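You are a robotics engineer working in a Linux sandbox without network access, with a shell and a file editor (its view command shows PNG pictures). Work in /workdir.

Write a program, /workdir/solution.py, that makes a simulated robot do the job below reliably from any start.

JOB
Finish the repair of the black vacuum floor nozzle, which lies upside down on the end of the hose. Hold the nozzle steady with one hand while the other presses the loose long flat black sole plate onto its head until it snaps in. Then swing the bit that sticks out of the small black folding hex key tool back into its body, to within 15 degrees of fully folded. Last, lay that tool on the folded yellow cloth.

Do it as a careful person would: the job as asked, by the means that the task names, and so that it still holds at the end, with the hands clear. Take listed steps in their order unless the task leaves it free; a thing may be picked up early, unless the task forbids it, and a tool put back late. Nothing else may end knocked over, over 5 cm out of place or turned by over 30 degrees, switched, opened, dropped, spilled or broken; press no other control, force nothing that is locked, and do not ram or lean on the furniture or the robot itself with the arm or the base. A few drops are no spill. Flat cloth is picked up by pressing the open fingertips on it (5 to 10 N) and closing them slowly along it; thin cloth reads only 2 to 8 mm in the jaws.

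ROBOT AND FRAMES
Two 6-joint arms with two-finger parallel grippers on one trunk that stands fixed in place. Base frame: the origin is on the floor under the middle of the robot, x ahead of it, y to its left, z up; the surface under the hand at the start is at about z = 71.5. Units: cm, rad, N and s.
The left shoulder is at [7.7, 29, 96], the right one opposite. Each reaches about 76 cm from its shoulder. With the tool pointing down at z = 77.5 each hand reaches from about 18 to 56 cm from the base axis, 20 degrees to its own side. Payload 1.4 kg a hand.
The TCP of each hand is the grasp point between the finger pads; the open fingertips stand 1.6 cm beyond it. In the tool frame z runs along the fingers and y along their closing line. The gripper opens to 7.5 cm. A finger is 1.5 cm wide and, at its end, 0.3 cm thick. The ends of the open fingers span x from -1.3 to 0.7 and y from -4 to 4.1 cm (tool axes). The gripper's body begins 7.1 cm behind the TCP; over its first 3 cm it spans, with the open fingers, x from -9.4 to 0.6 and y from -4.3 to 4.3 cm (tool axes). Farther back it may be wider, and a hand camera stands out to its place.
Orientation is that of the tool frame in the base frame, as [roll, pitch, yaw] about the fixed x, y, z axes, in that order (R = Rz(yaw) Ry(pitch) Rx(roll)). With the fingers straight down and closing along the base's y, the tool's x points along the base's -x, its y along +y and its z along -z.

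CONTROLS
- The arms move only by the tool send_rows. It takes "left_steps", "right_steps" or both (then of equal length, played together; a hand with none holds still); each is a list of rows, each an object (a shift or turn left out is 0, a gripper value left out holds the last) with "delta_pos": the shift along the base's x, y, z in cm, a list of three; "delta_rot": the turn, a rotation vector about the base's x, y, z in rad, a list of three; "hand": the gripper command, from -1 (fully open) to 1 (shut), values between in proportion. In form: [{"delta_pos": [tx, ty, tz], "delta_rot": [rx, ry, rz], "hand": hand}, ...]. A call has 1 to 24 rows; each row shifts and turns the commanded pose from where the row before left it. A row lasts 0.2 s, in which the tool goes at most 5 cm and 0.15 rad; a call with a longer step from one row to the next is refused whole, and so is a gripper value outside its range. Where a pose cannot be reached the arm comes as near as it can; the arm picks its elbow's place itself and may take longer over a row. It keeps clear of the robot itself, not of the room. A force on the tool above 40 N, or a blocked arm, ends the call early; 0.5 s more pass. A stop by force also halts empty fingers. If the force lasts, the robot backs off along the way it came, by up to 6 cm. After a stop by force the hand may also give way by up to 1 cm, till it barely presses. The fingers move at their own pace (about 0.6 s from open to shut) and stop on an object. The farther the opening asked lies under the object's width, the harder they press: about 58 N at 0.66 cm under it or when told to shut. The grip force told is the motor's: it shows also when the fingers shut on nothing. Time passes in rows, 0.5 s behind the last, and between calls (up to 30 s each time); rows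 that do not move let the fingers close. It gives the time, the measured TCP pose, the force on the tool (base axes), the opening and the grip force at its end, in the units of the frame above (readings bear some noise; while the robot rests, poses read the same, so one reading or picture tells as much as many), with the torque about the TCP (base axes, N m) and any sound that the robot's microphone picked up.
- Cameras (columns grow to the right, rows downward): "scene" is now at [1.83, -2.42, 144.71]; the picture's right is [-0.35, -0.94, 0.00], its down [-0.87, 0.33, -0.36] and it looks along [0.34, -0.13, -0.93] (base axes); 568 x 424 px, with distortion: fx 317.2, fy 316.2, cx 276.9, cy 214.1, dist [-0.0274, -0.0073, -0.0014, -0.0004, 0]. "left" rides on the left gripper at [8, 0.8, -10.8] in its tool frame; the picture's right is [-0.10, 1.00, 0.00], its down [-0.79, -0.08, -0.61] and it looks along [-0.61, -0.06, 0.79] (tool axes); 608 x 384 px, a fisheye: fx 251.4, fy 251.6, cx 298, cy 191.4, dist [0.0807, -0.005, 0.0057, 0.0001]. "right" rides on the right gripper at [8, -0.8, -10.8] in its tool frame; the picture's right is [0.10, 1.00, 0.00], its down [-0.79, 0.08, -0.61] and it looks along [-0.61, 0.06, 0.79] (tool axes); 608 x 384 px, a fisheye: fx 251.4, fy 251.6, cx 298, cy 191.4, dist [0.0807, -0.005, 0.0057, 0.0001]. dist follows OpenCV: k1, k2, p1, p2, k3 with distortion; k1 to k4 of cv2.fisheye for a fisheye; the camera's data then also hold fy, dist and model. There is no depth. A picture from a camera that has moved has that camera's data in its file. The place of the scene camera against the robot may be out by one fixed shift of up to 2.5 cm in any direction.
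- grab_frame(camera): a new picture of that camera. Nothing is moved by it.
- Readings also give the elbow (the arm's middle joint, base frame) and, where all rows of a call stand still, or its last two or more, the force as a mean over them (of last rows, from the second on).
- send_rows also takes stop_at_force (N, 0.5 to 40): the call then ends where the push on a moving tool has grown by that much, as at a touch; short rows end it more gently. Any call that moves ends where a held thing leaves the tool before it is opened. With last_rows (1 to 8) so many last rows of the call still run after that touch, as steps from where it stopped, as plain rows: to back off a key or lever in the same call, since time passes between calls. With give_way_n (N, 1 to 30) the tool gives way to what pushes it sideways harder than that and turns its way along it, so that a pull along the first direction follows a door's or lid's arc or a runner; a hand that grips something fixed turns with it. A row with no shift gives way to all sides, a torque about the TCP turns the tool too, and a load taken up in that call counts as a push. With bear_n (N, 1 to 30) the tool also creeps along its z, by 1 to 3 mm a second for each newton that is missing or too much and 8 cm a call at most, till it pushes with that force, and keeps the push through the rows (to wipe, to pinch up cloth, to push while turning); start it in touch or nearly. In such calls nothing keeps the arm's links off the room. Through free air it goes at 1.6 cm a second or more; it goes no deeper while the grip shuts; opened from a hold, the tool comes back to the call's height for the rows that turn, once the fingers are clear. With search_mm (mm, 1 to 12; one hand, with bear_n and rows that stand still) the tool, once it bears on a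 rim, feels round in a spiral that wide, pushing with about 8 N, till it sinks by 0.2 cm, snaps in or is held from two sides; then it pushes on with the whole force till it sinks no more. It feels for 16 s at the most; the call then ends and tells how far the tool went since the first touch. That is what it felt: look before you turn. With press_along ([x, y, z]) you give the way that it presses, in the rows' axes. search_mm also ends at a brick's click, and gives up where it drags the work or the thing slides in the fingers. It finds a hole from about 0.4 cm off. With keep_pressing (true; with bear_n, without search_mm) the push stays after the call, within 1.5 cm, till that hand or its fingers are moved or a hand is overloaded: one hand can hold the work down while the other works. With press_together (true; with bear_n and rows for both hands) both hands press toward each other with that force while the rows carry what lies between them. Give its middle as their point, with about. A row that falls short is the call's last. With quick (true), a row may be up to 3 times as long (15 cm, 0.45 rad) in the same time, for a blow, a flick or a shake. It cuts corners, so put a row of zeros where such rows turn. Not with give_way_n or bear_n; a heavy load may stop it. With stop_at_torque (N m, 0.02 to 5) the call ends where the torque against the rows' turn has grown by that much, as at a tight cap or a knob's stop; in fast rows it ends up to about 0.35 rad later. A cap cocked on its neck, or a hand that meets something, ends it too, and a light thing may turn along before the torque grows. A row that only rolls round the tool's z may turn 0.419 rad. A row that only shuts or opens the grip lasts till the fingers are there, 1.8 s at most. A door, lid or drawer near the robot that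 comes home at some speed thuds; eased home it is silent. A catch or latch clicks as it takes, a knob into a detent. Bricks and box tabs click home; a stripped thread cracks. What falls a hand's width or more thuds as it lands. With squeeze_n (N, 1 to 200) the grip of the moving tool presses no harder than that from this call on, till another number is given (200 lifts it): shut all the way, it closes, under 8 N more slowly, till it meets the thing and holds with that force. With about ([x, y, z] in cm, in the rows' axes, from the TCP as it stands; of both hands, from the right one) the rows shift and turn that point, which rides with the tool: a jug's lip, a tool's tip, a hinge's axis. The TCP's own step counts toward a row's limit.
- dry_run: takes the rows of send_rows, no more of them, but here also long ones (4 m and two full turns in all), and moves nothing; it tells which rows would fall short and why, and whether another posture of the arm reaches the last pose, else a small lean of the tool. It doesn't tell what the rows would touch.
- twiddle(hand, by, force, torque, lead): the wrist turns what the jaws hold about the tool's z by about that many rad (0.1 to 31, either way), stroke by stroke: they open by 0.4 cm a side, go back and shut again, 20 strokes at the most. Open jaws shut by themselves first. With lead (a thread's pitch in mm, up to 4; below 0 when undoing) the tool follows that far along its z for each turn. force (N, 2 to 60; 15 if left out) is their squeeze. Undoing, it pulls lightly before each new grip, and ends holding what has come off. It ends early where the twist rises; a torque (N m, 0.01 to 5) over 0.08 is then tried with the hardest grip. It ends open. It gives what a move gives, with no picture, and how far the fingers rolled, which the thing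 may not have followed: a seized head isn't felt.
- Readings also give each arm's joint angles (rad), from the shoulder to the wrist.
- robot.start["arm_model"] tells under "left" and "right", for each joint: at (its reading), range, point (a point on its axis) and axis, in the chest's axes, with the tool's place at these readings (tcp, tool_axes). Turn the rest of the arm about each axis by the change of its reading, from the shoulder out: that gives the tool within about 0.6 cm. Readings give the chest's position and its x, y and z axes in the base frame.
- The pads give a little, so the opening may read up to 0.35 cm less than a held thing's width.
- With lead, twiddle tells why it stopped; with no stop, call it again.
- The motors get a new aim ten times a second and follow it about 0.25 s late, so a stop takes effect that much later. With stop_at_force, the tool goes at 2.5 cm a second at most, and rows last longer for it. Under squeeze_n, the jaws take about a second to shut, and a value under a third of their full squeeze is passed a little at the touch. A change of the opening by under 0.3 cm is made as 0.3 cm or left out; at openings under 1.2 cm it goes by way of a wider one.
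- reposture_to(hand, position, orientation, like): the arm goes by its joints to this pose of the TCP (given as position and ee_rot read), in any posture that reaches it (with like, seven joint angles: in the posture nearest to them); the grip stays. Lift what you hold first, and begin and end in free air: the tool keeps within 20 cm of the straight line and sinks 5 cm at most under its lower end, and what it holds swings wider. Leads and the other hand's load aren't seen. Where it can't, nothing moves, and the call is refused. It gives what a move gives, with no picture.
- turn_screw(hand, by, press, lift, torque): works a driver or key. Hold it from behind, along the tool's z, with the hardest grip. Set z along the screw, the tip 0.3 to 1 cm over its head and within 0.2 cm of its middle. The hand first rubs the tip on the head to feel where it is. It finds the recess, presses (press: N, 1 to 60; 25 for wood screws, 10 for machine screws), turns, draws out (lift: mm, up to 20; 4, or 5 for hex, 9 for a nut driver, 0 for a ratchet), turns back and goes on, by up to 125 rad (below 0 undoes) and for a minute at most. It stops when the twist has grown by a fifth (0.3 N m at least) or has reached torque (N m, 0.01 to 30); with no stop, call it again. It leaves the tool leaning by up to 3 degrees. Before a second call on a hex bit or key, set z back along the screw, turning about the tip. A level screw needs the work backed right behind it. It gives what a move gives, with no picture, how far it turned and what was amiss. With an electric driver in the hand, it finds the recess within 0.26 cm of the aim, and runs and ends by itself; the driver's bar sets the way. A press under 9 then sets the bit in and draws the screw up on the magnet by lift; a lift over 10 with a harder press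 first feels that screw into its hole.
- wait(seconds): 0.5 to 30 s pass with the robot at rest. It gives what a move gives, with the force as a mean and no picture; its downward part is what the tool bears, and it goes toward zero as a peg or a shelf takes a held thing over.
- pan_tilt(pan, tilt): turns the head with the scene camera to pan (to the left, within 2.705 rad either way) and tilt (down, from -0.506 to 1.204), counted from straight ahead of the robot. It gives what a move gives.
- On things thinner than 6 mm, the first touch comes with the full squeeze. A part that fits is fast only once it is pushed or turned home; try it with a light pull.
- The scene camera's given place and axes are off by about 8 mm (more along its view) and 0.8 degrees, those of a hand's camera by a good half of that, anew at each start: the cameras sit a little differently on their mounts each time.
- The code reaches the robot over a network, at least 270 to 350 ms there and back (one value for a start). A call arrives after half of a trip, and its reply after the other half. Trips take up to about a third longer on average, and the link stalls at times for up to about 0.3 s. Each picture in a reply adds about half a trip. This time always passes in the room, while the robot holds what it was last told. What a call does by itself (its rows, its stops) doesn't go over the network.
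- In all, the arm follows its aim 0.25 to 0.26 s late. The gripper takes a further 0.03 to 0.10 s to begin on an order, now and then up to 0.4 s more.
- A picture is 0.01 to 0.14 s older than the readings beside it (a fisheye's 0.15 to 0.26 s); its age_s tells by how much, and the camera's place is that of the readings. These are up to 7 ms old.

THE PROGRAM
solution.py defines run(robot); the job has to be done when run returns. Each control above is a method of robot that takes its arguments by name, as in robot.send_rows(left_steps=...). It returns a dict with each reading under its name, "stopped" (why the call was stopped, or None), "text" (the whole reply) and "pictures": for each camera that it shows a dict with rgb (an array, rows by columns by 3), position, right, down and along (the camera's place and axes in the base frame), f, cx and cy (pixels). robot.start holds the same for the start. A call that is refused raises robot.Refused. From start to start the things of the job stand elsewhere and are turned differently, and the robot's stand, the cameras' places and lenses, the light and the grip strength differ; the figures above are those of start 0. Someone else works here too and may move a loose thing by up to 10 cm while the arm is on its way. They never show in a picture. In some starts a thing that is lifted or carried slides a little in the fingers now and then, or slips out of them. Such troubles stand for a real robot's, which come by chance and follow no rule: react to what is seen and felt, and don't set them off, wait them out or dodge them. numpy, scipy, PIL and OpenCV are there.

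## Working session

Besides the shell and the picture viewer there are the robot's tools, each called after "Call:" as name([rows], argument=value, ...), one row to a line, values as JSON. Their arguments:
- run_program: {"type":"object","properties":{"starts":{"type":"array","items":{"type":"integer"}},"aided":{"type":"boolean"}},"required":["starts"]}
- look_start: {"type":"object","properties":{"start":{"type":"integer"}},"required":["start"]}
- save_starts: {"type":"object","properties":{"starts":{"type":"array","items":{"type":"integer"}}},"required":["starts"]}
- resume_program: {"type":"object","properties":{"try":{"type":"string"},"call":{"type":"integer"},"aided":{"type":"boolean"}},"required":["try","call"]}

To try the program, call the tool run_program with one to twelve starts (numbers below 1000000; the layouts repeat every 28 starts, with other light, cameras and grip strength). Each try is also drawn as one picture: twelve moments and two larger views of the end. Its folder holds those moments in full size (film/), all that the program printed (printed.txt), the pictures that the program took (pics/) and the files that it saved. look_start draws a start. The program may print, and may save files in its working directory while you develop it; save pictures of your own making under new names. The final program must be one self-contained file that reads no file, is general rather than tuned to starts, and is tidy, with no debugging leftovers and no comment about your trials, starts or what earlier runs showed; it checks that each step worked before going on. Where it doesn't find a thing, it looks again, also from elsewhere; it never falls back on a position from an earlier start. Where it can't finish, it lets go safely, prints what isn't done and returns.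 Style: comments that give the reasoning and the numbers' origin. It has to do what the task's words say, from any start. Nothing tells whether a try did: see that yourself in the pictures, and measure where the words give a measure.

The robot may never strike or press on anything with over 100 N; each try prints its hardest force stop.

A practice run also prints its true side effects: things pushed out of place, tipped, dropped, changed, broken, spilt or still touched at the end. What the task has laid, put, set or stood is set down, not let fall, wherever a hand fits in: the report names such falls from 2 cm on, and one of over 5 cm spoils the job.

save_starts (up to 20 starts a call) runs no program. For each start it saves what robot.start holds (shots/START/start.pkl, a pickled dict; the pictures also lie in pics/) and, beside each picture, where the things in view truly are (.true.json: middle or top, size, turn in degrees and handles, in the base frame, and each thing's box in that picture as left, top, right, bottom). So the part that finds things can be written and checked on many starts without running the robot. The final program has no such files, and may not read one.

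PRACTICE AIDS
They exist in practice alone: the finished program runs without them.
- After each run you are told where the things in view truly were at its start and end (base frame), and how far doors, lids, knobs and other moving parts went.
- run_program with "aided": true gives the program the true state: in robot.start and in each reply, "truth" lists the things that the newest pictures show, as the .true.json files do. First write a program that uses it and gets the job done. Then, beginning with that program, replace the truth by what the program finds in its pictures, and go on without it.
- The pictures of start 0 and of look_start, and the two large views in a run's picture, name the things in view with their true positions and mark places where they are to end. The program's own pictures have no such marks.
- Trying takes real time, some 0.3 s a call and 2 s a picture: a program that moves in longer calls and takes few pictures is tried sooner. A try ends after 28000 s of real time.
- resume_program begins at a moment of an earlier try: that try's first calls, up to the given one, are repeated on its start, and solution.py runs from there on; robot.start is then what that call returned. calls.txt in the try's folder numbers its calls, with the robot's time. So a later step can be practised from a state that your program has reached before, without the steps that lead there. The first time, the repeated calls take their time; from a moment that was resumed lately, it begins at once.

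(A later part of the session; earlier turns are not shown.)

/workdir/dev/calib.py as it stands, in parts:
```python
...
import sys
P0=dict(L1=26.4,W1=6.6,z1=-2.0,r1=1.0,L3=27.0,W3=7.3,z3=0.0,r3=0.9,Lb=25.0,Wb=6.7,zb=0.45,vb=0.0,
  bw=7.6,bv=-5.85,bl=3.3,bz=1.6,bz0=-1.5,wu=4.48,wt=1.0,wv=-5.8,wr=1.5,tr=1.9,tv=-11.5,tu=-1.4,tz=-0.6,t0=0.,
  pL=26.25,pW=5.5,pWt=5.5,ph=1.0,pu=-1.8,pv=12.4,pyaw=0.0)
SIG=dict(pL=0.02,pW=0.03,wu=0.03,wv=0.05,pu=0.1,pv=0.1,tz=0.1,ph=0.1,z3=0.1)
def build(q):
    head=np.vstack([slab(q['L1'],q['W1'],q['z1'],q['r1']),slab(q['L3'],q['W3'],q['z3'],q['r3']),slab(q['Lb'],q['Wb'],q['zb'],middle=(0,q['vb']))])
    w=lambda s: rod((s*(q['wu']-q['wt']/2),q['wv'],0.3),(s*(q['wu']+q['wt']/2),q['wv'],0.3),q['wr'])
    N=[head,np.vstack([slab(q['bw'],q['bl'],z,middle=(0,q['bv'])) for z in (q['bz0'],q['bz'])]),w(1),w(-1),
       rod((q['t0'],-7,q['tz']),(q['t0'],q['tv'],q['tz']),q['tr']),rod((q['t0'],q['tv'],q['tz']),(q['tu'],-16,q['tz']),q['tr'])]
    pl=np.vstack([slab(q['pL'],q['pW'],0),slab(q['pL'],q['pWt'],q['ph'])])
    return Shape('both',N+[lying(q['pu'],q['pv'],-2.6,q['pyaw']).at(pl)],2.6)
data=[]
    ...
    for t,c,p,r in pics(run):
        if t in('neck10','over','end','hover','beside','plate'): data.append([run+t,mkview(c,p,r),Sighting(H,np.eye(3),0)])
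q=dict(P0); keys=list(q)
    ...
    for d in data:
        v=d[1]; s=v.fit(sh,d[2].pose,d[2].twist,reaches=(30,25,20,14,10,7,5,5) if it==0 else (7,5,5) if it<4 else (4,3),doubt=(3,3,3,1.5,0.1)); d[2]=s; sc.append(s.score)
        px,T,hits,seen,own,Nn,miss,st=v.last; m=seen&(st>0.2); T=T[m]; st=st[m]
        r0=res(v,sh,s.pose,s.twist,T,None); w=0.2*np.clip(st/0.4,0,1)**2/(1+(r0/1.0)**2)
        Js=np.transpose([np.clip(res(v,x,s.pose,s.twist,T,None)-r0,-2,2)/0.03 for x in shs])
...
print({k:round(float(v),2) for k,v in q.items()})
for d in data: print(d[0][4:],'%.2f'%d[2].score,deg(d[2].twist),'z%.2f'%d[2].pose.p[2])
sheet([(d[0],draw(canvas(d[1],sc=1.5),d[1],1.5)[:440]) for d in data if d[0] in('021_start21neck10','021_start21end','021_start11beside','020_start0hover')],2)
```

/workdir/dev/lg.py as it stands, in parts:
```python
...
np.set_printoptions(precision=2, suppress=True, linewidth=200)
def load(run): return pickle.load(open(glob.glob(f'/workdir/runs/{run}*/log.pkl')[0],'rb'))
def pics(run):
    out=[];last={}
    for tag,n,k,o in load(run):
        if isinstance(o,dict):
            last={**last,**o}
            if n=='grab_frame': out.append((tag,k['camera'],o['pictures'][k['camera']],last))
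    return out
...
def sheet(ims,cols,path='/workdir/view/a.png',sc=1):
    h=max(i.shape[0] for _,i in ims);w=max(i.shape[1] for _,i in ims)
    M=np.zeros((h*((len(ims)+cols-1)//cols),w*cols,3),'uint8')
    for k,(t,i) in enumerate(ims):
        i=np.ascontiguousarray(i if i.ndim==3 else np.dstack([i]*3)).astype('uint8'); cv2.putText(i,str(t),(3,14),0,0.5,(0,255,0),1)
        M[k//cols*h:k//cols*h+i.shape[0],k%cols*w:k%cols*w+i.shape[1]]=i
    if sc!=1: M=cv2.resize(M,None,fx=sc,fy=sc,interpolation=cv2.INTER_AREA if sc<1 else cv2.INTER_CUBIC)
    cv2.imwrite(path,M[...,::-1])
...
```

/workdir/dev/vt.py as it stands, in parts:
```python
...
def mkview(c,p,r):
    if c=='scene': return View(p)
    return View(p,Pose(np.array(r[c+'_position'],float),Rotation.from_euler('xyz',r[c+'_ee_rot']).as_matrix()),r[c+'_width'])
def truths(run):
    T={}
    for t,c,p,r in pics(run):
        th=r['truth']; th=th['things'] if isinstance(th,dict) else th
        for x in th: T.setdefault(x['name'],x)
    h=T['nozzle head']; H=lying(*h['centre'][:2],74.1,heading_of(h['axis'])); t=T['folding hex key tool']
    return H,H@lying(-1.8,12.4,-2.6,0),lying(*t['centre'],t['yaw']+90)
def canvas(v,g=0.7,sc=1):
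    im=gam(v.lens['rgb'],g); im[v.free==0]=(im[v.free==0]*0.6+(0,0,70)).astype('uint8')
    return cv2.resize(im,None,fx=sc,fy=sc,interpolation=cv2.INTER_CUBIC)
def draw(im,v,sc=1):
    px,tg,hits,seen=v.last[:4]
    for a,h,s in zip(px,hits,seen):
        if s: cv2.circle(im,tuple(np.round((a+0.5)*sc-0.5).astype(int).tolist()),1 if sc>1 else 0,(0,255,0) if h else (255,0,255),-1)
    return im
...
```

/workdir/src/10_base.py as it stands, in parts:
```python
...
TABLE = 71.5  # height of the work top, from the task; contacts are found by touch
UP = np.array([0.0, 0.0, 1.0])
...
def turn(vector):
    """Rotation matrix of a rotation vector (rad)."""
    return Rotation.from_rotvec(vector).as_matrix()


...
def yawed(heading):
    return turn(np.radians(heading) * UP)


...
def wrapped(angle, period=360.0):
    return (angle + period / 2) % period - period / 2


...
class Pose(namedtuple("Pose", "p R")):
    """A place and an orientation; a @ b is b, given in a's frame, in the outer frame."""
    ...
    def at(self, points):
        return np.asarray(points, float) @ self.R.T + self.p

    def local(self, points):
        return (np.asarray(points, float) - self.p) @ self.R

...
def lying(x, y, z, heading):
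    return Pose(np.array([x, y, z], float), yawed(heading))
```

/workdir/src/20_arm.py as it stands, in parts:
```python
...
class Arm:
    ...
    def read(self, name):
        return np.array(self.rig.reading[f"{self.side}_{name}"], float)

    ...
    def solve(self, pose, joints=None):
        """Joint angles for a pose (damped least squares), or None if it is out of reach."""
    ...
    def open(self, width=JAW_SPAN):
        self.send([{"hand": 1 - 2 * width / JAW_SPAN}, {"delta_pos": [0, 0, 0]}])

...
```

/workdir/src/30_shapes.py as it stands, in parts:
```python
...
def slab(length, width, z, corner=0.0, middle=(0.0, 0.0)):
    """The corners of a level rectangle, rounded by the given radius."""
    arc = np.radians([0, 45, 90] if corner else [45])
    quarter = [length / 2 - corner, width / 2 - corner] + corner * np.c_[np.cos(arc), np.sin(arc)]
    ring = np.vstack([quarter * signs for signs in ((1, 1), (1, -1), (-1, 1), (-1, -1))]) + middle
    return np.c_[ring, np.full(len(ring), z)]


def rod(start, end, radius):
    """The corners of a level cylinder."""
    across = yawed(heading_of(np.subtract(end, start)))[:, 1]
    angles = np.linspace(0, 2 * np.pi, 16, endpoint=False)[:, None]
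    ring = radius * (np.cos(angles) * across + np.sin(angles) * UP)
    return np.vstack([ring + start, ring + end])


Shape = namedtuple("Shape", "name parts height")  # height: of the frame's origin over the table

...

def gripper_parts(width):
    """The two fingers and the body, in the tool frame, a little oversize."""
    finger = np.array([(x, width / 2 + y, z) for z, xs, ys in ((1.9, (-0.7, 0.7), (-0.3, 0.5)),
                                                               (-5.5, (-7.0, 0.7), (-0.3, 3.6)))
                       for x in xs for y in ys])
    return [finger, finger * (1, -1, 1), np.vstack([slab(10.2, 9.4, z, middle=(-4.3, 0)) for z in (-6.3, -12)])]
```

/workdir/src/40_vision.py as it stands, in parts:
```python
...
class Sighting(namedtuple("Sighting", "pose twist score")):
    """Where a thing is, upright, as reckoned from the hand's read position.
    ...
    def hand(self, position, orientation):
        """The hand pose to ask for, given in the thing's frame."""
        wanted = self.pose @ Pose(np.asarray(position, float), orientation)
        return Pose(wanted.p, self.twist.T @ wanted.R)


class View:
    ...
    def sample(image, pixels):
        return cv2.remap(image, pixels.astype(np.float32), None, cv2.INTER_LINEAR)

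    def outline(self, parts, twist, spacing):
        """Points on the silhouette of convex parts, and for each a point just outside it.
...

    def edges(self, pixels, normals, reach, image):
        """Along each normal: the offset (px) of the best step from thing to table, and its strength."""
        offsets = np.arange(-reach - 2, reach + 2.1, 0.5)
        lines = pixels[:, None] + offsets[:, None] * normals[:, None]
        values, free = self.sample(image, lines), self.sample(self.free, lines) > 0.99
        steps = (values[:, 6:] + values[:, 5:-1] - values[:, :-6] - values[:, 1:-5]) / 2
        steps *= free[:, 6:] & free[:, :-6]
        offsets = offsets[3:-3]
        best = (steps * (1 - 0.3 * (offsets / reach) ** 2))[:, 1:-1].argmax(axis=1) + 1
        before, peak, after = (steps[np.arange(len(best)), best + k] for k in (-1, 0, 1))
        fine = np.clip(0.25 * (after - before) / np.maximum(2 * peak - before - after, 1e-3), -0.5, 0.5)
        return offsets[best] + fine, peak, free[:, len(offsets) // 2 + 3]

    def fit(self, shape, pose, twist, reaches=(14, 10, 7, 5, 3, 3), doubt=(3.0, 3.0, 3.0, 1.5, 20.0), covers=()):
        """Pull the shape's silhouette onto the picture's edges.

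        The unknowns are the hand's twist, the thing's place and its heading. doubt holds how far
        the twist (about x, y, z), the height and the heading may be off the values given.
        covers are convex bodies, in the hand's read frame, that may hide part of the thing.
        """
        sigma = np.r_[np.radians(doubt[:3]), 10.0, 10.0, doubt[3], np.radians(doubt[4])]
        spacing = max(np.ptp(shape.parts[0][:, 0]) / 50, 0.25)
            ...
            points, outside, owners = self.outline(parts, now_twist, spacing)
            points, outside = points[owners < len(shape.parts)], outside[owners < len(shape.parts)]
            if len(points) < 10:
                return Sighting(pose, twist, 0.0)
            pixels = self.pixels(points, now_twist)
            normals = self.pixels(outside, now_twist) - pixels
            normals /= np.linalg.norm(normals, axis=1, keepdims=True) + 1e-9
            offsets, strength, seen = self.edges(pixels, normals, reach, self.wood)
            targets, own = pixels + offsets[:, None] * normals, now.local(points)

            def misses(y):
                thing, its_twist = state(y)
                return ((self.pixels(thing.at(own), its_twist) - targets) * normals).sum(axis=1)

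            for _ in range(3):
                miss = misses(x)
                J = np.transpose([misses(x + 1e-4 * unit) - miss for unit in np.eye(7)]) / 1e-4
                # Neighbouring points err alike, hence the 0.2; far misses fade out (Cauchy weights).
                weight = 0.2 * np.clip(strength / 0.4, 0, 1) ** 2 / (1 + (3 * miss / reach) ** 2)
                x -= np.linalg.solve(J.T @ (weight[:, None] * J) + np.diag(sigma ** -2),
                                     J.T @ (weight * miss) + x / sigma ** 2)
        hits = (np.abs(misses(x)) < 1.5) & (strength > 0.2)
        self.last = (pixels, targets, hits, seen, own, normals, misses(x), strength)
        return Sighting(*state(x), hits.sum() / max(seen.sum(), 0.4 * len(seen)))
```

View /workdir/view/a.png

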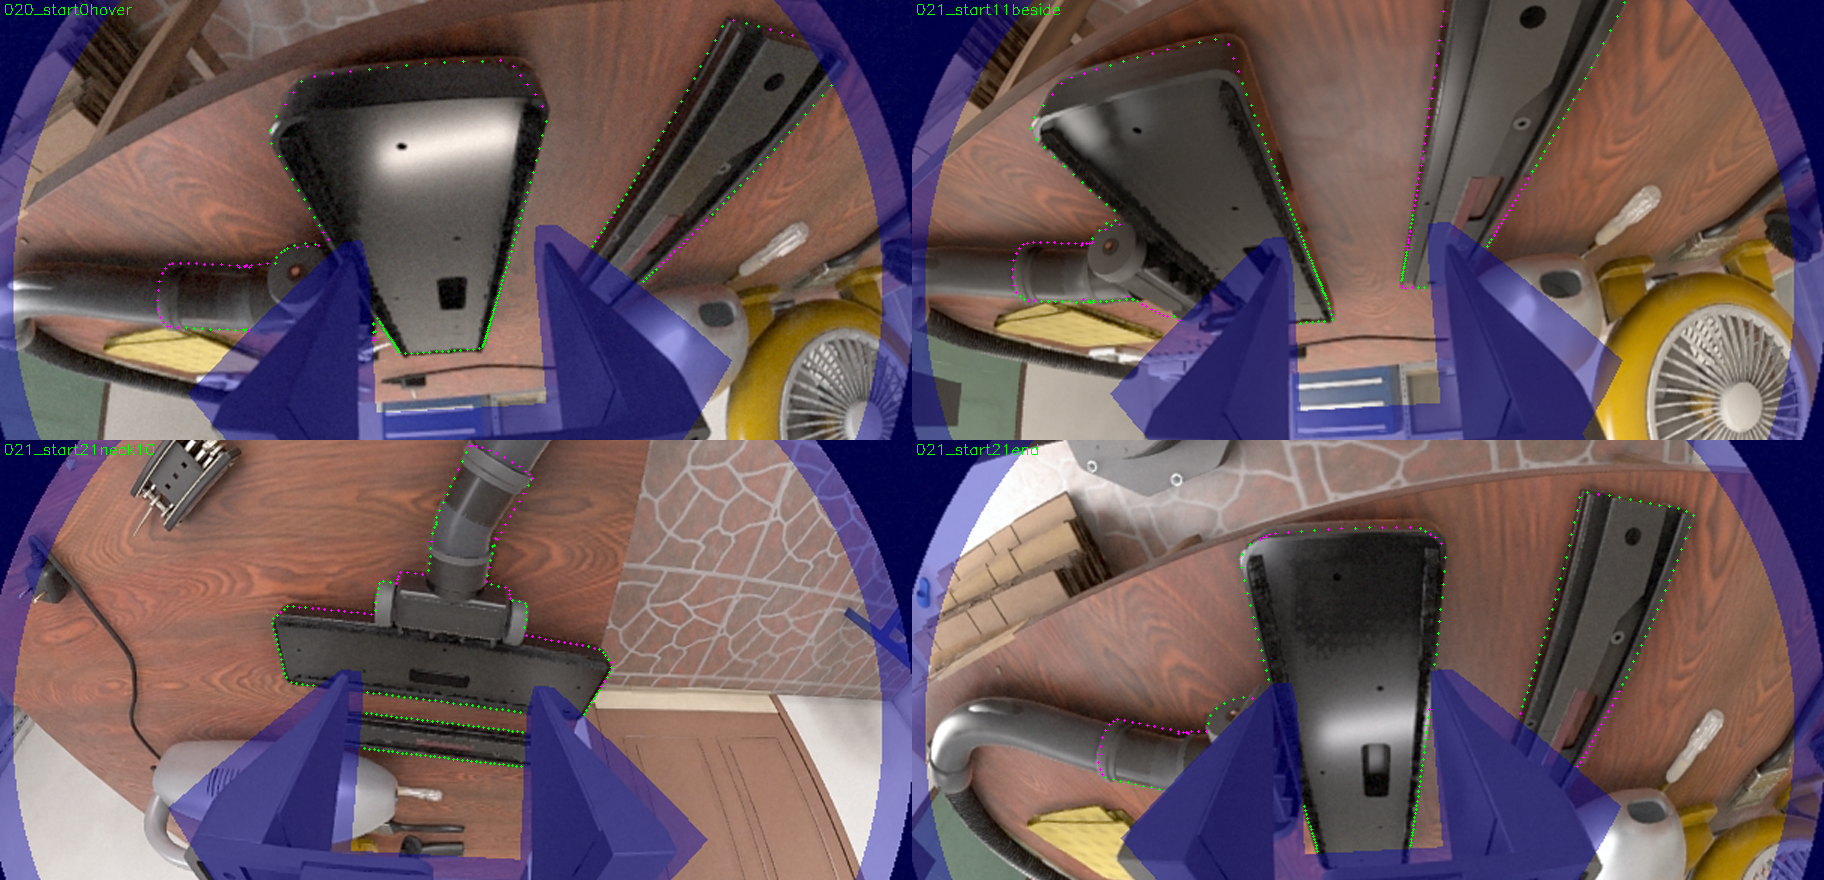

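```bash
cd /workdir; sed -i "s#glob.glob(f'/workdir/runs/{run}\*/log.pkl')\[0\]#f'/workdir/runs/{run}/log.pkl'#" dev/lg.py
python3 - <<'E'
s=open('src/40_vision.py').read()
s=s.replace('''            targets, own = pixels + offsets[:, None] * normals, now.local(points)
''','''            targets, own = pixels + offsets[:, None] * normals, now.local(points)
            # Neighbouring points err alike, hence the 0.2. An edge down at the table counts less:
            # there the glossy wall mirrors the wood, and the wood lies in shadow.
            trust = 0.2 * np.clip(strength / 0.4, 0, 1) ** 2 * np.where((outside - points)[:, 2] < -0.01, 0.25, 1)
''')
s=s.replace('''                # Neighbouring points err alike, hence the 0.2; far misses fade out (Cauchy weights).
                weight = 0.2 * np.clip(strength / 0.4, 0, 1) ** 2 / (1 + (3 * miss / reach) ** 2)
''','''                weight = trust / (1 + (3 * miss / reach) ** 2)  # far misses fade out
''')
s=s.replace("misses(x), strength)","misses(x), strength, trust)")
open('src/40_vision.py','w').write(s)
s=open('dev/calib.py').read()
s=s.replace("miss,st=v.last; m=seen&(st>0.2); T=T[m]; st=st[m]","miss,st,tr=v.last; m=seen&(st>0.2); T=T[m]; tr=tr[m]").replace("w=0.2*np.clip(st/0.4,0,1)**2/","w=tr/")
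s=s.replace("pWt=5.5,ph=1.0,","ya=-2.75,za=0.9,yb=2.75,zb2=0.5,yc=2.3,zc=0.9,").replace(",ph=0.1","").replace("pW=0.03","pW=0.02,ya=0.1,yb=0.1")
s=s.replace("slab(q['pL'],q['pWt'],q['ph'])]","[(sx*q['pL']/2,q[a],q[b]) for sx in (-1,1) for a,b in (('ya','za'),('yb','zb2'),('yc','zc'))]]")
s=s.replace("L1=26.4,W1=6.6,z1=-2.0,r1=1.0","L1=26.3,W1=6.3,z1=-2.3,r1=0.4").replace("for d in data: print(","for d in data[::2]: print(")
open('dev/calib.py','w').write(s)
t=s
a=t.index("P0=");b=t.index("data=[]")
t=t[:a]+'''P0=dict(L=4.1,o1=1.85,h1=0.7,m=1.5,o2=2.05,h2=1.08,i1=1.3,i2=1.3,kl=7.4,kh=0.4)
SIG=dict(L=0.05,o2=0.03,h2=0.03)
def build(q):
    C=np.array([(x,y,z*h) for x,o,i,h in ((-q['L'],q['o1'],q['i1'],q['h1']),(-q['m'],q['o2'],q['i2'],q['h2']),(q['m'],q['o2'],q['i2'],q['h2']),(q['L'],q['o1'],q['i1'],q['h1'])) for y in (i,o) for z in (-1,1)])
    return Shape('t',[C,C*(1,-1,1),np.vstack([slab(q['kl'],2.8,z) for z in (-q['kh'],q['kh'])])],1.1)
'''+t[b:]
t=t.replace("('neck10','over','end','hover','beside','plate')","('tool9','tool5')").replace("Sighting(H,","Sighting(X,").replace("tw,0.1)","tw,0.05)").replace("(30,25,20,14,10,7,5,5)","(30,30,25,20,14,10,7,5,5)").replace("data[::2]","data")
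t=t[:t.index("sheet([")]+'''def crop(v):
    c=v.last[0].mean(0); x=int(np.clip(c[0]-75,0,450)); y=int(np.clip(c[1]-65,0,250)); return draw(canvas(v,sc=3),v,3)[3*y:3*y+390,3*x:3*x+450]
sheet([(d[0],crop(d[1])) for d in data],4)
'''
open('dev/calib2.py','w').write(t)
E
python3 dev/calib.py | tail -12; python3 dev/calib2.py | tail -10
```

```text
6 0.667
{'L1': 26.19, 'W1': 5.9, 'z1': -1.97, 'r1': 0.05, 'L3': 27.03, 'W3': 7.36, 'z3': 0.05, 'r3': 0.83, 'Lb': 25.05, 'Wb': 6.65, 'zb': 0.34, 'vb': 0.03, 'bw': 7.74, 'bv': -5.56, 'bl': 2.83, 'bz': 1.53, 'bz0': -1.58, 'wu': 4.48, 'wt': 1.03, 'wv': -5.79, 'wr': 1.53, 'tr': 1.95, 'tv': -11.31, 'tu': -1.46, 'tz': -0.61, 't0': -0.1, 'pL': 26.25, 'pW': 5.5, 'ya': -2.79, 'za': 0.93, 'yb': 2.73, 'zb2': 0.41, 'yc': 2.4, 'zc': 0.88, 'pu': -1.79, 'pv': 12.48, 'pyaw': 0.47}
start0neck10 0.37 [14.15 -1.29 -1.37] z76.98
start0end 0.71 [ 2.81 -0.64  4.46] z74.70
start0beside 0.76 [1.36 1.27 4.6 ] z74.80
start2neck10 0.70 [ 2.76  2.02 -5.29] z73.67
start11over 0.73 [-1.42 -2.03  3.09] z74.45
start11hover 0.65 [-1.59 -1.    2.53] z74.28
start11plate 0.62 [-0.99 -1.01  2.9 ] z74.16
start21over 0.78 [1.25 4.36 3.48] z74.81
start21hover 0.70 [1.26 5.28 3.02] z75.09
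start21plate 0.63 [0.69 5.88 3.4 ] z74.95
6 0.736
{'L': 4.11, 'o1': 2.06, 'h1': 0.79, 'm': 1.39, 'o2': 2.05, 'h2': 1.07, 'i1': 1.58, 'i2': 1.2, 'kl': 7.57, 'kh': 0.25}
start0tool9 0.82 [ 4.3  -0.44  0.32] z72.69
start0tool5 0.71 [ 1.68  0.9  -0.69] z72.91
start2tool9 0.78 [ 2.47 -1.02 -4.19] z71.90
start2tool5 0.76 [ 3.3   3.43 -3.1 ] z71.86
start11tool9 0.52 [ 2.19 -0.5  -0.85] z71.28
start11tool5 0.73 [ 1.5  -1.64 -0.39] z71.86
start21tool9 0.80 [-3.82 -0.54  1.86] z71.61
start21tool5 0.76 [-3.4  -2.    1.54] z72.02
```

View /workdir/view/a.png

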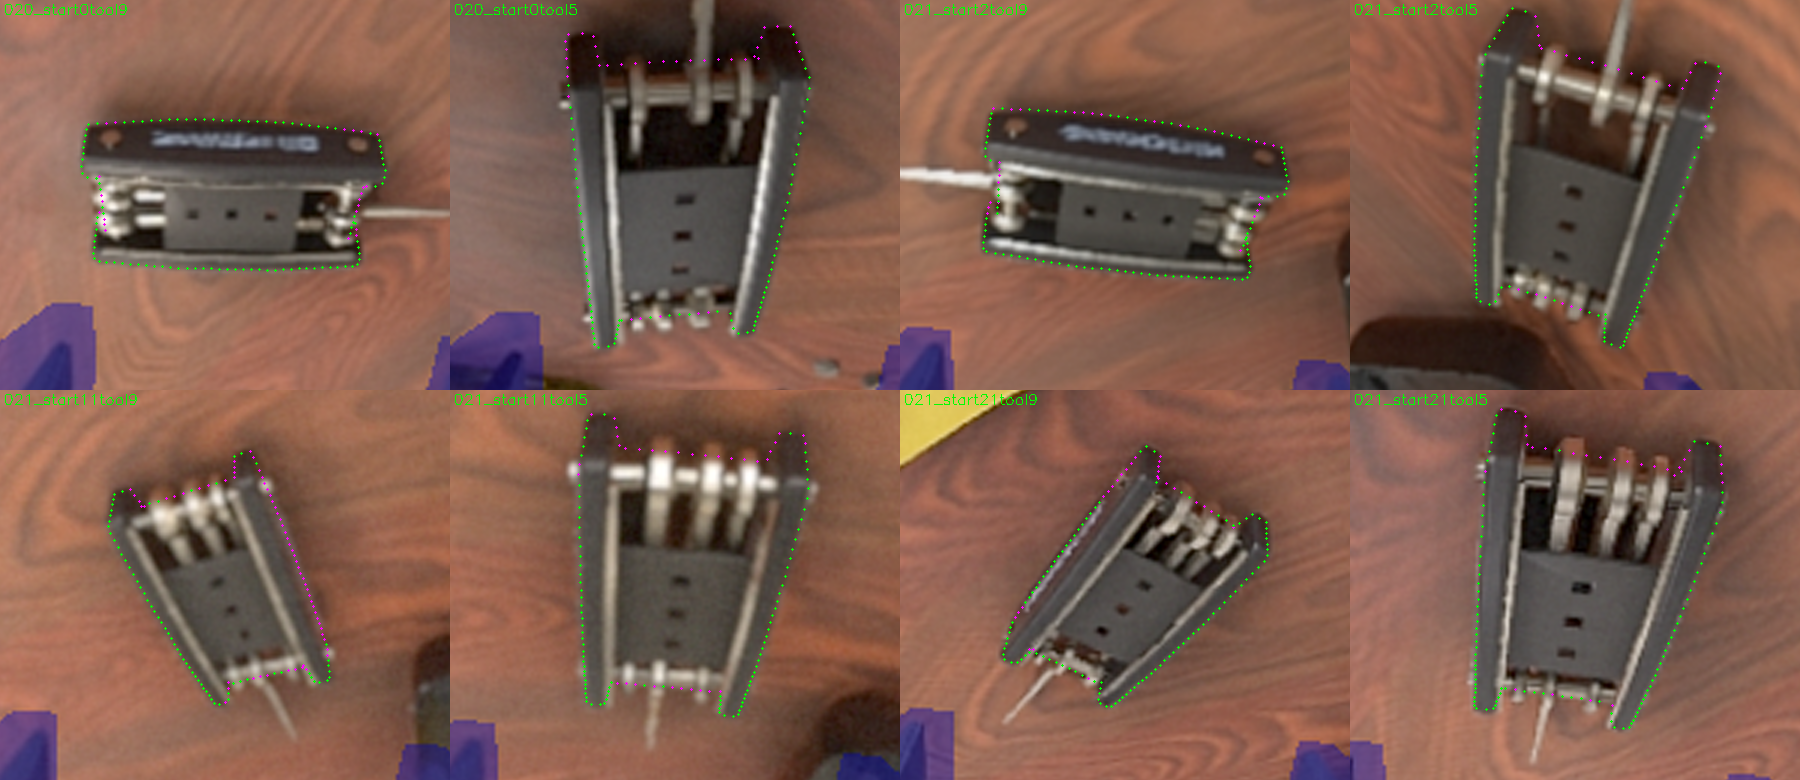

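```bash
cd /workdir; python3 - <<'E'
s=open('src/30_shapes.py').read()
a=s.index("Shape = namedtuple");b=s.index("def gripper_parts")
s=s[:a]+'''# height: of the frame's origin over the table; level: the height at which its footprint shows best.
Shape = namedtuple("Shape", "name parts height level")

# The nozzle's origin is the middle of the face that takes the plate; the neck leaves toward -y.
NOZZLE = Shape("nozzle", [
    np.vstack([slab(26.2, 6.0, -2.0, 0.3), slab(27.0, 7.36, 0.05, 0.83), slab(25.0, 6.65, 0.35)]),  # head
    np.vstack([slab(7.75, 2.85, z, middle=(0, -5.55)) for z in (-1.6, 1.55)]),  # wheel block
    rod((4.0, -5.8, 0.3), (5.0, -5.8, 0.3), 1.53), rod((-4.0, -5.8, 0.3), (-5.0, -5.8, 0.3), 1.53),
    rod((0, -7.0, -0.6), (0, -11.3, -0.6), 1.95), rod((0, -11.3, -0.6), (-1.5, -16.0, -0.6), 1.95)], 2.6, 2.0)

# The plate's origin is the middle of its underside, so that it is home at the nozzle's origin.
PLATE = Shape("sole plate", [np.array([(x, y, z) for x in (-13.12, 13.12) for y, z in (
    (-2.75, 0), (-2.78, 0.93), (2.4, 0.88), (2.73, 0.41), (2.75, 0))])], 0.0, 0.6)

# The hex key tool: two cheeks, tallest in the middle, and the folded keys between; the bit leaves toward +x.
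CHEEK = np.array([(x, y, z) for x, half in ((-4.1, 0.79), (-1.4, 1.08), (1.4, 1.08), (4.1, 0.79))
                  for y in (1.55, 2.05) for z in (-half, half)])
TOOL = Shape("hex key tool", [CHEEK, CHEEK * (1, -1, 1),
                              np.vstack([slab(7.55, 3.2, z) for z in (-0.25, 0.25)])], 1.1, 1.3)

CLOTH = Shape("cloth", [slab(15.0, 15.0, 0.0)], 2.0, 2.0)


'''+s[b:]
s=s.replace("((1.9, (-0.7, 0.7), (-0.3, 0.5)),","((1.9, (-0.7, 0.7), (-0.3, 0.5)),").replace("(-5.5, (-7.0, 0.7), (-0.3, 3.6))","(-5.5, (-5.0, 0.7), (-0.3, 3.6))")
s=s.replace("slab(10.2, 9.4, z, middle=(-4.3, 0)) for z in (-6.3, -12)","slab(10.2, 9.4, z, middle=(-4.3, 0)) for z in (-6.9, -12)")
open('src/30_shapes.py','w').write(s)
s=open('src/40_vision.py').read()
a=s.index("    def fit(")
s=s[:a]+'''    def fit(self, things, twist, reaches=(14, 10, 7, 5, 3, 3), doubt=(3, 3, 3, 1.5, 20), covers=()):
        """Pull the silhouettes of things, pairs of shape and pose, onto the picture's edges.

        The unknowns are the hand's twist, one shift in height, and each thing's place and heading.
        doubt tells how far the given values may be off: the twist about the first thing's three axes,
        the height, and that thing's heading. covers are convex bodies in the hand, in its read frame.
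        """
        sigma = np.r_[np.radians(doubt[:3]), doubt[3], np.tile([10, 10, 0.3], len(things))]
        sigma[6] = np.radians(doubt[4])
        spacing = max(np.ptp(things[0][0].parts[0][:, 0]) / 50, 0.25)
        thing_of_part = np.array([k for k, (shape, _) in enumerate(things) for _ in shape.parts]
                                 + [-1] * len(covers))

        def state(x):
            poses = [Pose(pose.p + (dx, dy, x[3]), turn(spin * UP) @ pose.R)
                     for (_, pose), (dx, dy, spin) in zip(things, x[4:].reshape(-1, 3))]
            return poses, turn(things[0][1].R @ x[:3]) @ twist

        x = np.zeros(len(sigma))
        for reach in reaches:
            poses, now = state(x)
            parts = [pose.at(part) for (shape, _), pose in zip(things, poses) for part in shape.parts]
            parts += [self.hand.p + (cover - self.hand.p) @ now.T for cover in covers]
            points, outside, part = self.outline(parts, now, spacing)
            keep = thing_of_part[part] >= 0
            points, outside, owner = points[keep], outside[keep], thing_of_part[part[keep]]
            if len(points) < 10:
                return [Sighting(pose, twist, 0.0) for _, pose in things]
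            pixels = self.pixels(points, now)
            normals = self.pixels(outside, now) - pixels
            normals /= np.linalg.norm(normals, axis=1, keepdims=True) + 1e-9
            offsets, strength, seen = self.edges(pixels, normals, reach)
            targets = pixels + offsets[:, None] * normals
            own = [pose.local(points[owner == k]) for k, pose in enumerate(poses)]
            # Neighbouring points err alike, hence the 0.2. An edge down at the table counts less:
            # there the glossy wall mirrors the wood, and the wood lies in shadow.
            low = (outside - points)[:, 2] < -0.01
            trust = 0.2 * np.clip(strength / 0.4, 0, 1) ** 2 * np.where(low, 0.25, 1)

            def misses(y):
                moved, moved_twist = state(y)
                places = np.vstack([pose.at(its) for pose, its in zip(moved, own)])
                return ((self.pixels(places, moved_twist) - targets) * normals).sum(axis=1)

            for _ in range(3):
                miss = misses(x)
                J = np.transpose([misses(x + 1e-4 * unit) - miss for unit in np.eye(len(x))]) / 1e-4
                weight = trust / (1 + (3 * miss / reach) ** 2)  # far misses fade out
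                x -= np.linalg.solve(J.T @ (weight[:, None] * J) + np.diag(sigma ** -2),
                                     J.T @ (weight * miss) + x / sigma ** 2)
        hits = (np.abs(misses(x)) < np.where(low, 2.5, 1.5)) & (strength > 0.2)
        self.last = (pixels, targets, hits, seen)
        poses, now = state(x)
        return [Sighting(pose, now, hits[owner == k].sum() / max(seen[owner == k].sum(), 0.4 * (owner == k).sum(), 1))
                for k, pose in enumerate(poses)]

    def top_down(self, image, frame, half_size, cell, twist):
        """The picture laid onto a frame's x-y plane (columns along x, rows along y), and the cells' places."""
        xs, ys = (np.arange(-half, half + cell / 2, cell) for half in np.broadcast_to(half_size, 2))
        grid = np.dstack([*np.meshgrid(xs, ys), np.zeros((len(ys), len(xs)))])
        pixels = self.pixels(frame.at(grid), twist)
        return self.sample(image, pixels), self.sample(self.free, pixels), grid

    def candidates(self, shape, centre, radius, twist, count=3):
        """The poses where the shape's footprint best covers its own colour, with wood all round."""
        red, green, blue = self.rgb.transpose(2, 0, 1)
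        if shape is CLOTH:
            colour = np.clip(((green - blue) / (green + blue + 20) - 0.15) / 0.15, 0, 1)
            around = 1 - colour
        else:  # black; glare and steel count a little
            colour = np.clip(1 - self.wood, 0, 1) * np.clip(1.9 - green / self.wood_colour[1], 0.3, 1)
            around = np.clip(self.wood, 0, 1)
        cell, size = 0.5, max(np.abs(part[:, :2]).max() for part in shape.parts) * 1.2 + 3
        frame = lying(centre[0], centre[1], TABLE + shape.level, 0)
        maps, free, grid = self.top_down(np.dstack([colour, around]), frame, radius + size, cell, twist)
        maps = maps * free[..., None] + 0.4 * (1 - free[..., None])  # what is hidden speaks neither way
        near = np.linalg.norm(grid, axis=2) <= radius
        middle = int(size / cell)
        found = []
        for heading in range(0, 360 if shape is NOZZLE else 180, 5):
            inside = np.zeros((2 * middle + 1,) * 2, np.uint8)
            for part in shape.parts:
                corners = np.round(16 * ((part @ yawed(heading).T)[:, :2] / cell + middle)).astype(np.int32)
                cv2.fillConvexPoly(inside, cv2.convexHull(corners), 1, shift=4)
            ring = cv2.dilate(inside, np.ones((9, 9))) - cv2.dilate(inside, np.ones((3, 3)))
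            score = near * np.prod([cv2.filter2D(maps[..., k], -1, np.float32(mask) / mask.sum())
                                    for k, mask in enumerate((cv2.erode(inside, np.ones((3, 3))), ring))], axis=0)
            peaks = np.argwhere((score == cv2.dilate(score, np.ones((13, 13)))) & (score > 0.2))
            found += [(score[r, c], *frame.at(grid[r, c])[:2], heading) for r, c in peaks]
        best = []
        for score, x, y, heading in sorted(found, reverse=True):
            pose = lying(x, y, TABLE + shape.height, heading)
            if len(best) < count and all(np.linalg.norm(pose.p - other.pose.p) > 3 for other in best):
                best.append(Sighting(pose, twist, score))
        return best

    def line_contrast(self, sighting, start, end):
        """How clearly a thin steel rod runs between two points of a thing's frame."""
        red, green, _ = self.rgb.transpose(2, 0, 1)
        greyness = 1 - (red - green) / (red + green + 20) / (
            (self.wood_colour[0] - self.wood_colour[1]) / (self.wood_colour[0] + self.wood_colour[1] + 20))
        line = sighting.pose.at(np.linspace(start, end, 12))
        pixels = self.pixels(line, sighting.twist)
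        along = pixels[-1] - pixels[0]
        eye = self.eye(sighting.twist).p
        step = np.array([-along[1], along[0]]) / (np.linalg.norm(along) + 1e-9)
        step *= 0.1 * self.lens["f"] / np.linalg.norm(line.mean(axis=0) - eye)  # 1 mm sideways
        strip = pixels[:, None] + np.arange(-10, 11)[:, None] * step
        values, free = self.sample(greyness, strip), self.sample(self.free, strip) > 0.99
        ridge = (values[:, 5:-5] - np.maximum(values[:, :-10], values[:, 10:])) * free[:, 5:-5]
        return np.median(ridge, axis=0).max()


'''
s=s.replace("def edges(self, pixels, normals, reach, image):","def edges(self, pixels, normals, reach):").replace("self.sample(image, lines), self.sample(self.free, lines)","self.sample(self.wood, lines), self.sample(self.free, lines)")
open('src/40_vision.py','w').write(s)
E
cat > /tmp/t3.py <<'E'
exec(open('/workdir/dev/vt.py').read())
import time,json
I=np.eye(3)
def fmt(c,po): return ' '.join('%.2f(%.1f,%.1f,%d)'%(s.score,*(s.pose.p-po.p)[:2],wrapped(s.pose.heading-po.heading,180)) for s in c)
runs=['020_start0','021_start2','021_start11','021_start21']
for run in runs:
    H,P,X=truths(run); C=H@lying(17.4,-28.8,0,0)
    for t,c,p,r in pics(run):
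        v=mkview(c,p,r)
        for sh,po in {'survey':[(NOZZLE,H),(PLATE,P),(TOOL,X),(CLOTH,C)],'neck10':[(NOZZLE,H)],'tool9':[(TOOL,X)],'tool5':[(TOOL,X)],'over':[(NOZZLE,H),(PLATE,P)],'plate':[(PLATE,P)]}.get(t,[]):
            t0=time.time()
            cs=v.candidates(sh,(48,0) if c=='scene' else po.p,40 if c=='scene' else 12,I)
            o=f'{run[9:]} {t} {sh.name[:5]} {fmt(cs,po)} %.1fs'%(time.time()-t0)
            if sh is not CLOTH:
                f=[v.fit([(sh,s.pose)],I,reaches=(4,3,3) if c=='scene' else (20,14,10,7,5,3,3),doubt=(.1,.1,.1,1,10) if c=='scene' else (3,3,3,1.5,10))[0] for s in cs]; o+=' | '+fmt(f,po)
                if sh is TOOL and f: o+=' bit %.2f %.2f %s'%(v.line_contrast(f[0],(4.4,0,0),(6.8,0,0)),v.line_contrast(f[0],(-4.4,0,0),(-6.8,0,0)),abs(wrapped(f[0].pose.heading-po.heading))<90)
            print(o)
E
python3 /tmp/t3.py
```

```text
0 survey nozzl 0.70(-1.3,-1.5,0) 0.52(1.2,-8.0,50) 0.48(-4.8,-6.5,-44) 0.5s | 0.80(-1.2,-1.9,0) 0.11(0.4,-8.7,52) 0.14(-4.2,-6.2,-44)
0 survey sole  0.62(-1.2,-1.9,-4) 0.58(-0.7,-13.9,-4) 0.55(-7.2,-31.9,75) 0.2s | 0.90(-0.9,-1.9,0) 0.51(-0.3,-13.4,-1) 0.31(-7.7,-31.6,73)
0 survey hex k 0.67(-26.2,26.8,44) 0.64(-6.7,10.8,-36) 0.61(-26.7,-9.2,-51) 0.1s | 0.75(-26.9,27.3,50) 0.53(-6.8,10.7,-40) 0.29(-26.9,-8.6,-51) bit -0.01 -0.08 True
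0 survey cloth 0.83(-1.5,-2.5,-79) 0.46(9.0,60.0,-19) 0.41(6.5,63.0,-64) 0.2s
0 neck10 nozzl 0.47(-0.4,1.6,5) 0.42(0.1,-1.4,-4) 0.41(3.6,2.6,70) 0.3s | 0.55(0.1,1.2,2) 0.54(0.3,1.2,1) 0.10(2.4,-0.6,68)
0 tool9 hex k 0.66(1.1,0.6,3) 0.44(-5.4,10.6,-76) 0.27(11.6,-1.9,59) 0.1s | 0.84(1.2,0.9,0) 0.32(-6.6,14.7,67) 0.14(8.3,-3.9,58) bit 0.69 -0.02 True
0 tool5 hex k 0.66(0.6,-0.4,3) 0.32(-8.4,-8.4,64) 0.31(-0.9,-9.9,69) 0.1s | 0.69(0.4,-0.0,1) 0.21(-8.1,-7.3,59) 0.12(-2.1,-7.9,81) bit 0.70 -0.07 True
0 over nozzl 0.47(1.6,-2.9,-4) 0.45(-4.9,-6.4,-54) 0.42(-3.9,-10.9,85) 0.3s | 0.73(-0.3,-1.8,-4) 0.08(-5.0,-8.1,-60) 0.16(-6.6,-10.8,-83)
0 over sole  0.46(1.8,-2.2,-4) 0.38(-8.7,0.3,-4) 0.36(-8.7,-7.7,-84) 0.1s | 0.89(0.3,-2.0,-4) 0.68(-6.2,-0.1,-4) 0.11(-9.3,-4.4,-82)
0 plate sole  0.31(0.8,-1.2,-4) 0.31(5.8,-2.7,-4) 0.30(-6.2,-10.2,80) 0.1s | 0.82(0.0,-1.6,-4) 0.76(0.8,-1.7,-4) 0.22(-6.3,-10.2,84)
2 survey nozzl 0.76(0.4,-0.8,0) 0.49(-2.6,-6.8,50) 0.48(-1.6,-3.3,20) 0.5s | 0.95(0.3,-0.7,0) 0.11(-3.1,-6.4,50) 0.28(-2.2,-2.4,16)
2 survey sole  0.66(0.3,-1.1,0) 0.64(-7.7,-9.1,0) 0.53(-41.2,-39.1,-39) 0.2s | 0.98(0.4,-0.7,1) 0.60(-7.5,-8.9,0) 0.18(-41.8,-38.2,-41)
2 survey hex k 0.72(-0.1,33.7,25) 0.65(-35.6,-2.8,-30) 0.62(2.9,9.7,-55) 0.1s | 0.75(-0.7,34.1,27) 0.46(-35.5,-2.6,-20) 0.50(2.8,9.8,-58) bit -0.02 0.05 False
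2 survey cloth 0.93(-0.1,-0.4,10) 0.2s
2 neck10 nozzl 0.68(0.1,0.6,5) 0.50(-2.9,1.1,-74) 0.44(-0.9,3.6,-59) 0.3s | 0.62(-0.3,1.3,5) 0.17(-2.1,1.4,-80) 0.12(-2.7,4.3,-67)
2 tool9 hex k 0.71(0.1,-0.4,5) 0.47(0.1,10.1,-60) 0.27(10.6,-5.4,60) 0.1s | 0.81(0.7,0.4,4) 0.31(1.5,10.6,-57) 0.05(10.2,-6.4,59) bit -0.08 0.79 False
2 tool5 hex k 0.60(0.6,-0.9,5) 0.38(2.1,8.6,-70) 0.29(-4.4,9.1,-25) 0.1s | 0.68(0.6,0.6,3) 0.17(2.5,18.2,-75) 0.11(-4.6,9.1,-25) bit 0.05 0.69 False
11 survey nozzl 0.74(0.4,-0.3,0) 0.48(-2.6,-6.8,50) 0.47(-5.6,-1.3,-44) 0.5s | 0.90(0.3,-0.2,0) 0.10(-3.3,-6.9,52) 0.17(-5.5,-1.6,-46)
11 survey sole  0.67(0.3,-0.1,0) 0.61(-7.7,-8.6,0) 0.52(-25.2,-17.6,75) 0.2s | 0.94(0.2,-0.0,1) 0.49(-7.2,-8.4,0) 0.29(-25.4,-16.7,74)
11 survey hex k 0.69(-0.1,34.1,80) 0.64(12.4,-16.4,-65) 0.64(2.9,9.6,-5) 0.1s | 0.75(-0.6,34.6,83) 0.29(11.8,-15.9,-61) 0.50(3.0,9.6,-4) bit -0.03 -0.09 True
11 survey cloth 0.96(-0.1,-0.4,10) 0.39(49.9,39.6,-4) 0.2s
11 neck10 nozzl 0.63(0.1,0.6,0) 0.43(-0.4,4.1,-59) 0.41(-1.4,-2.4,25) 0.3s | 0.60(0.5,0.6,0) 0.07(-2.3,2.7,-62) 0.09(-0.1,-0.5,29)
11 tool9 hex k 0.64(0.1,0.1,0) 0.44(1.1,9.6,-15) 0.28(10.6,-4.9,-65) 0.1s | 0.59(1.5,0.5,0) 0.20(1.6,9.5,-9) 0.02(9.8,-5.6,-65) bit 0.45 0.02 True
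11 tool5 hex k 0.61(0.1,-0.4,0) 0.36(-0.9,10.1,65) 0.34(5.1,10.6,25) 0.1s | 0.72(0.9,0.6,0) 0.01(-1.0,11.3,65) 0.09(6.9,16.0,25) bit 0.43 0.01 True
11 over nozzl 0.54(-0.4,0.1,0) 0.43(-7.4,0.6,-59) 0.42(-4.9,-4.9,65) 0.3s | 0.74(0.0,-0.3,-2) 0.15(-6.8,3.3,-65) 0.11(-4.8,-4.4,66)
11 over sole  0.47(-0.2,-0.2,-4) 0.40(-7.7,-8.7,-4) 0.35(-8.7,2.8,85) 0.1s | 0.83(0.5,-0.4,-3) 0.60(-8.9,-7.9,-2) 0.07(-7.1,3.2,83)
11 plate sole  0.39(0.3,-0.7,-4) 0.34(-11.2,1.3,-84) 0.32(-8.7,-7.7,10) 0.1s | 0.82(0.1,-0.3,-2) 0.20(-11.0,-1.7,88) 0.28(-8.6,-7.0,4)
21 survey nozzl 0.76(1.9,1.7,0) 0.50(0.9,-1.3,15) 0.49(-1.1,-5.3,50) 0.5s | 0.95(1.7,1.5,0) 0.31(-0.4,-0.3,15) 0.13(-2.1,-5.5,51)
21 survey sole  0.68(1.8,1.4,0) 0.60(-5.7,-7.1,0) 0.55(-26.7,-17.1,80) 0.2s | 0.96(2.0,1.5,1) 0.49(-5.4,-6.9,0) 0.18(-27.1,-16.8,78)
21 survey hex k 0.69(6.9,40.2,-42) 0.66(10.4,15.2,58) 0.65(-22.6,12.7,63) 0.1s | 0.76(6.6,40.8,-38) 0.54(10.2,15.8,50) 0.25(-23.4,12.5,58) bit -0.04 -0.03 False
21 survey cloth 0.93(0.9,1.1,10) 0.1s
21 neck10 nozzl 0.65(0.1,0.1,-4) 0.45(0.1,3.6,-69) 0.44(0.1,-4.9,15) 0.3s | 0.59(0.4,-0.1,-2) 0.05(2.1,4.6,-70) 0.14(0.7,0.1,9)
21 tool9 hex k 0.68(0.1,0.1,-7) 0.29(10.1,-6.4,-7) 0.28(5.6,10.6,-47) 0.1s | 0.83(1.0,-0.2,-2) 0.00(10.1,-4.6,-7) 0.04(8.4,11.7,-46) bit -0.00 0.46 False
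21 tool5 hex k 0.68(0.1,0.6,-7) 0.27(7.1,-8.9,-22) 0.27(11.1,4.1,43) 0.1s | 0.79(0.7,-0.2,-1) 0.18(3.8,-6.0,-12) 0.04(8.4,3.6,43) bit 0.00 0.43 False
21 over nozzl 0.49(0.6,-1.4,0) 0.44(-6.9,-0.4,-59) 0.42(-3.9,-5.9,65) 0.3s | 0.80(-0.7,-1.2,-3) 0.13(-6.6,2.2,-67) 0.14(-4.3,-5.8,58)
21 over sole  0.51(1.8,-2.7,-4) 0.38(-7.7,-8.7,-4) 0.38(-8.7,1.8,-84) 0.1s | 0.89(0.5,-1.1,-3) 0.69(-8.9,-8.5,-3) 0.09(-7.3,3.8,-82)
21 plate sole  0.47(0.3,-1.2,-4) 0.43(3.3,-6.2,0) 0.40(5.8,-10.2,5) 0.1s | 0.81(-0.5,-0.4,-3) 0.71(0.6,-2.2,-2) 0.57(1.2,-3.1,-2)
```

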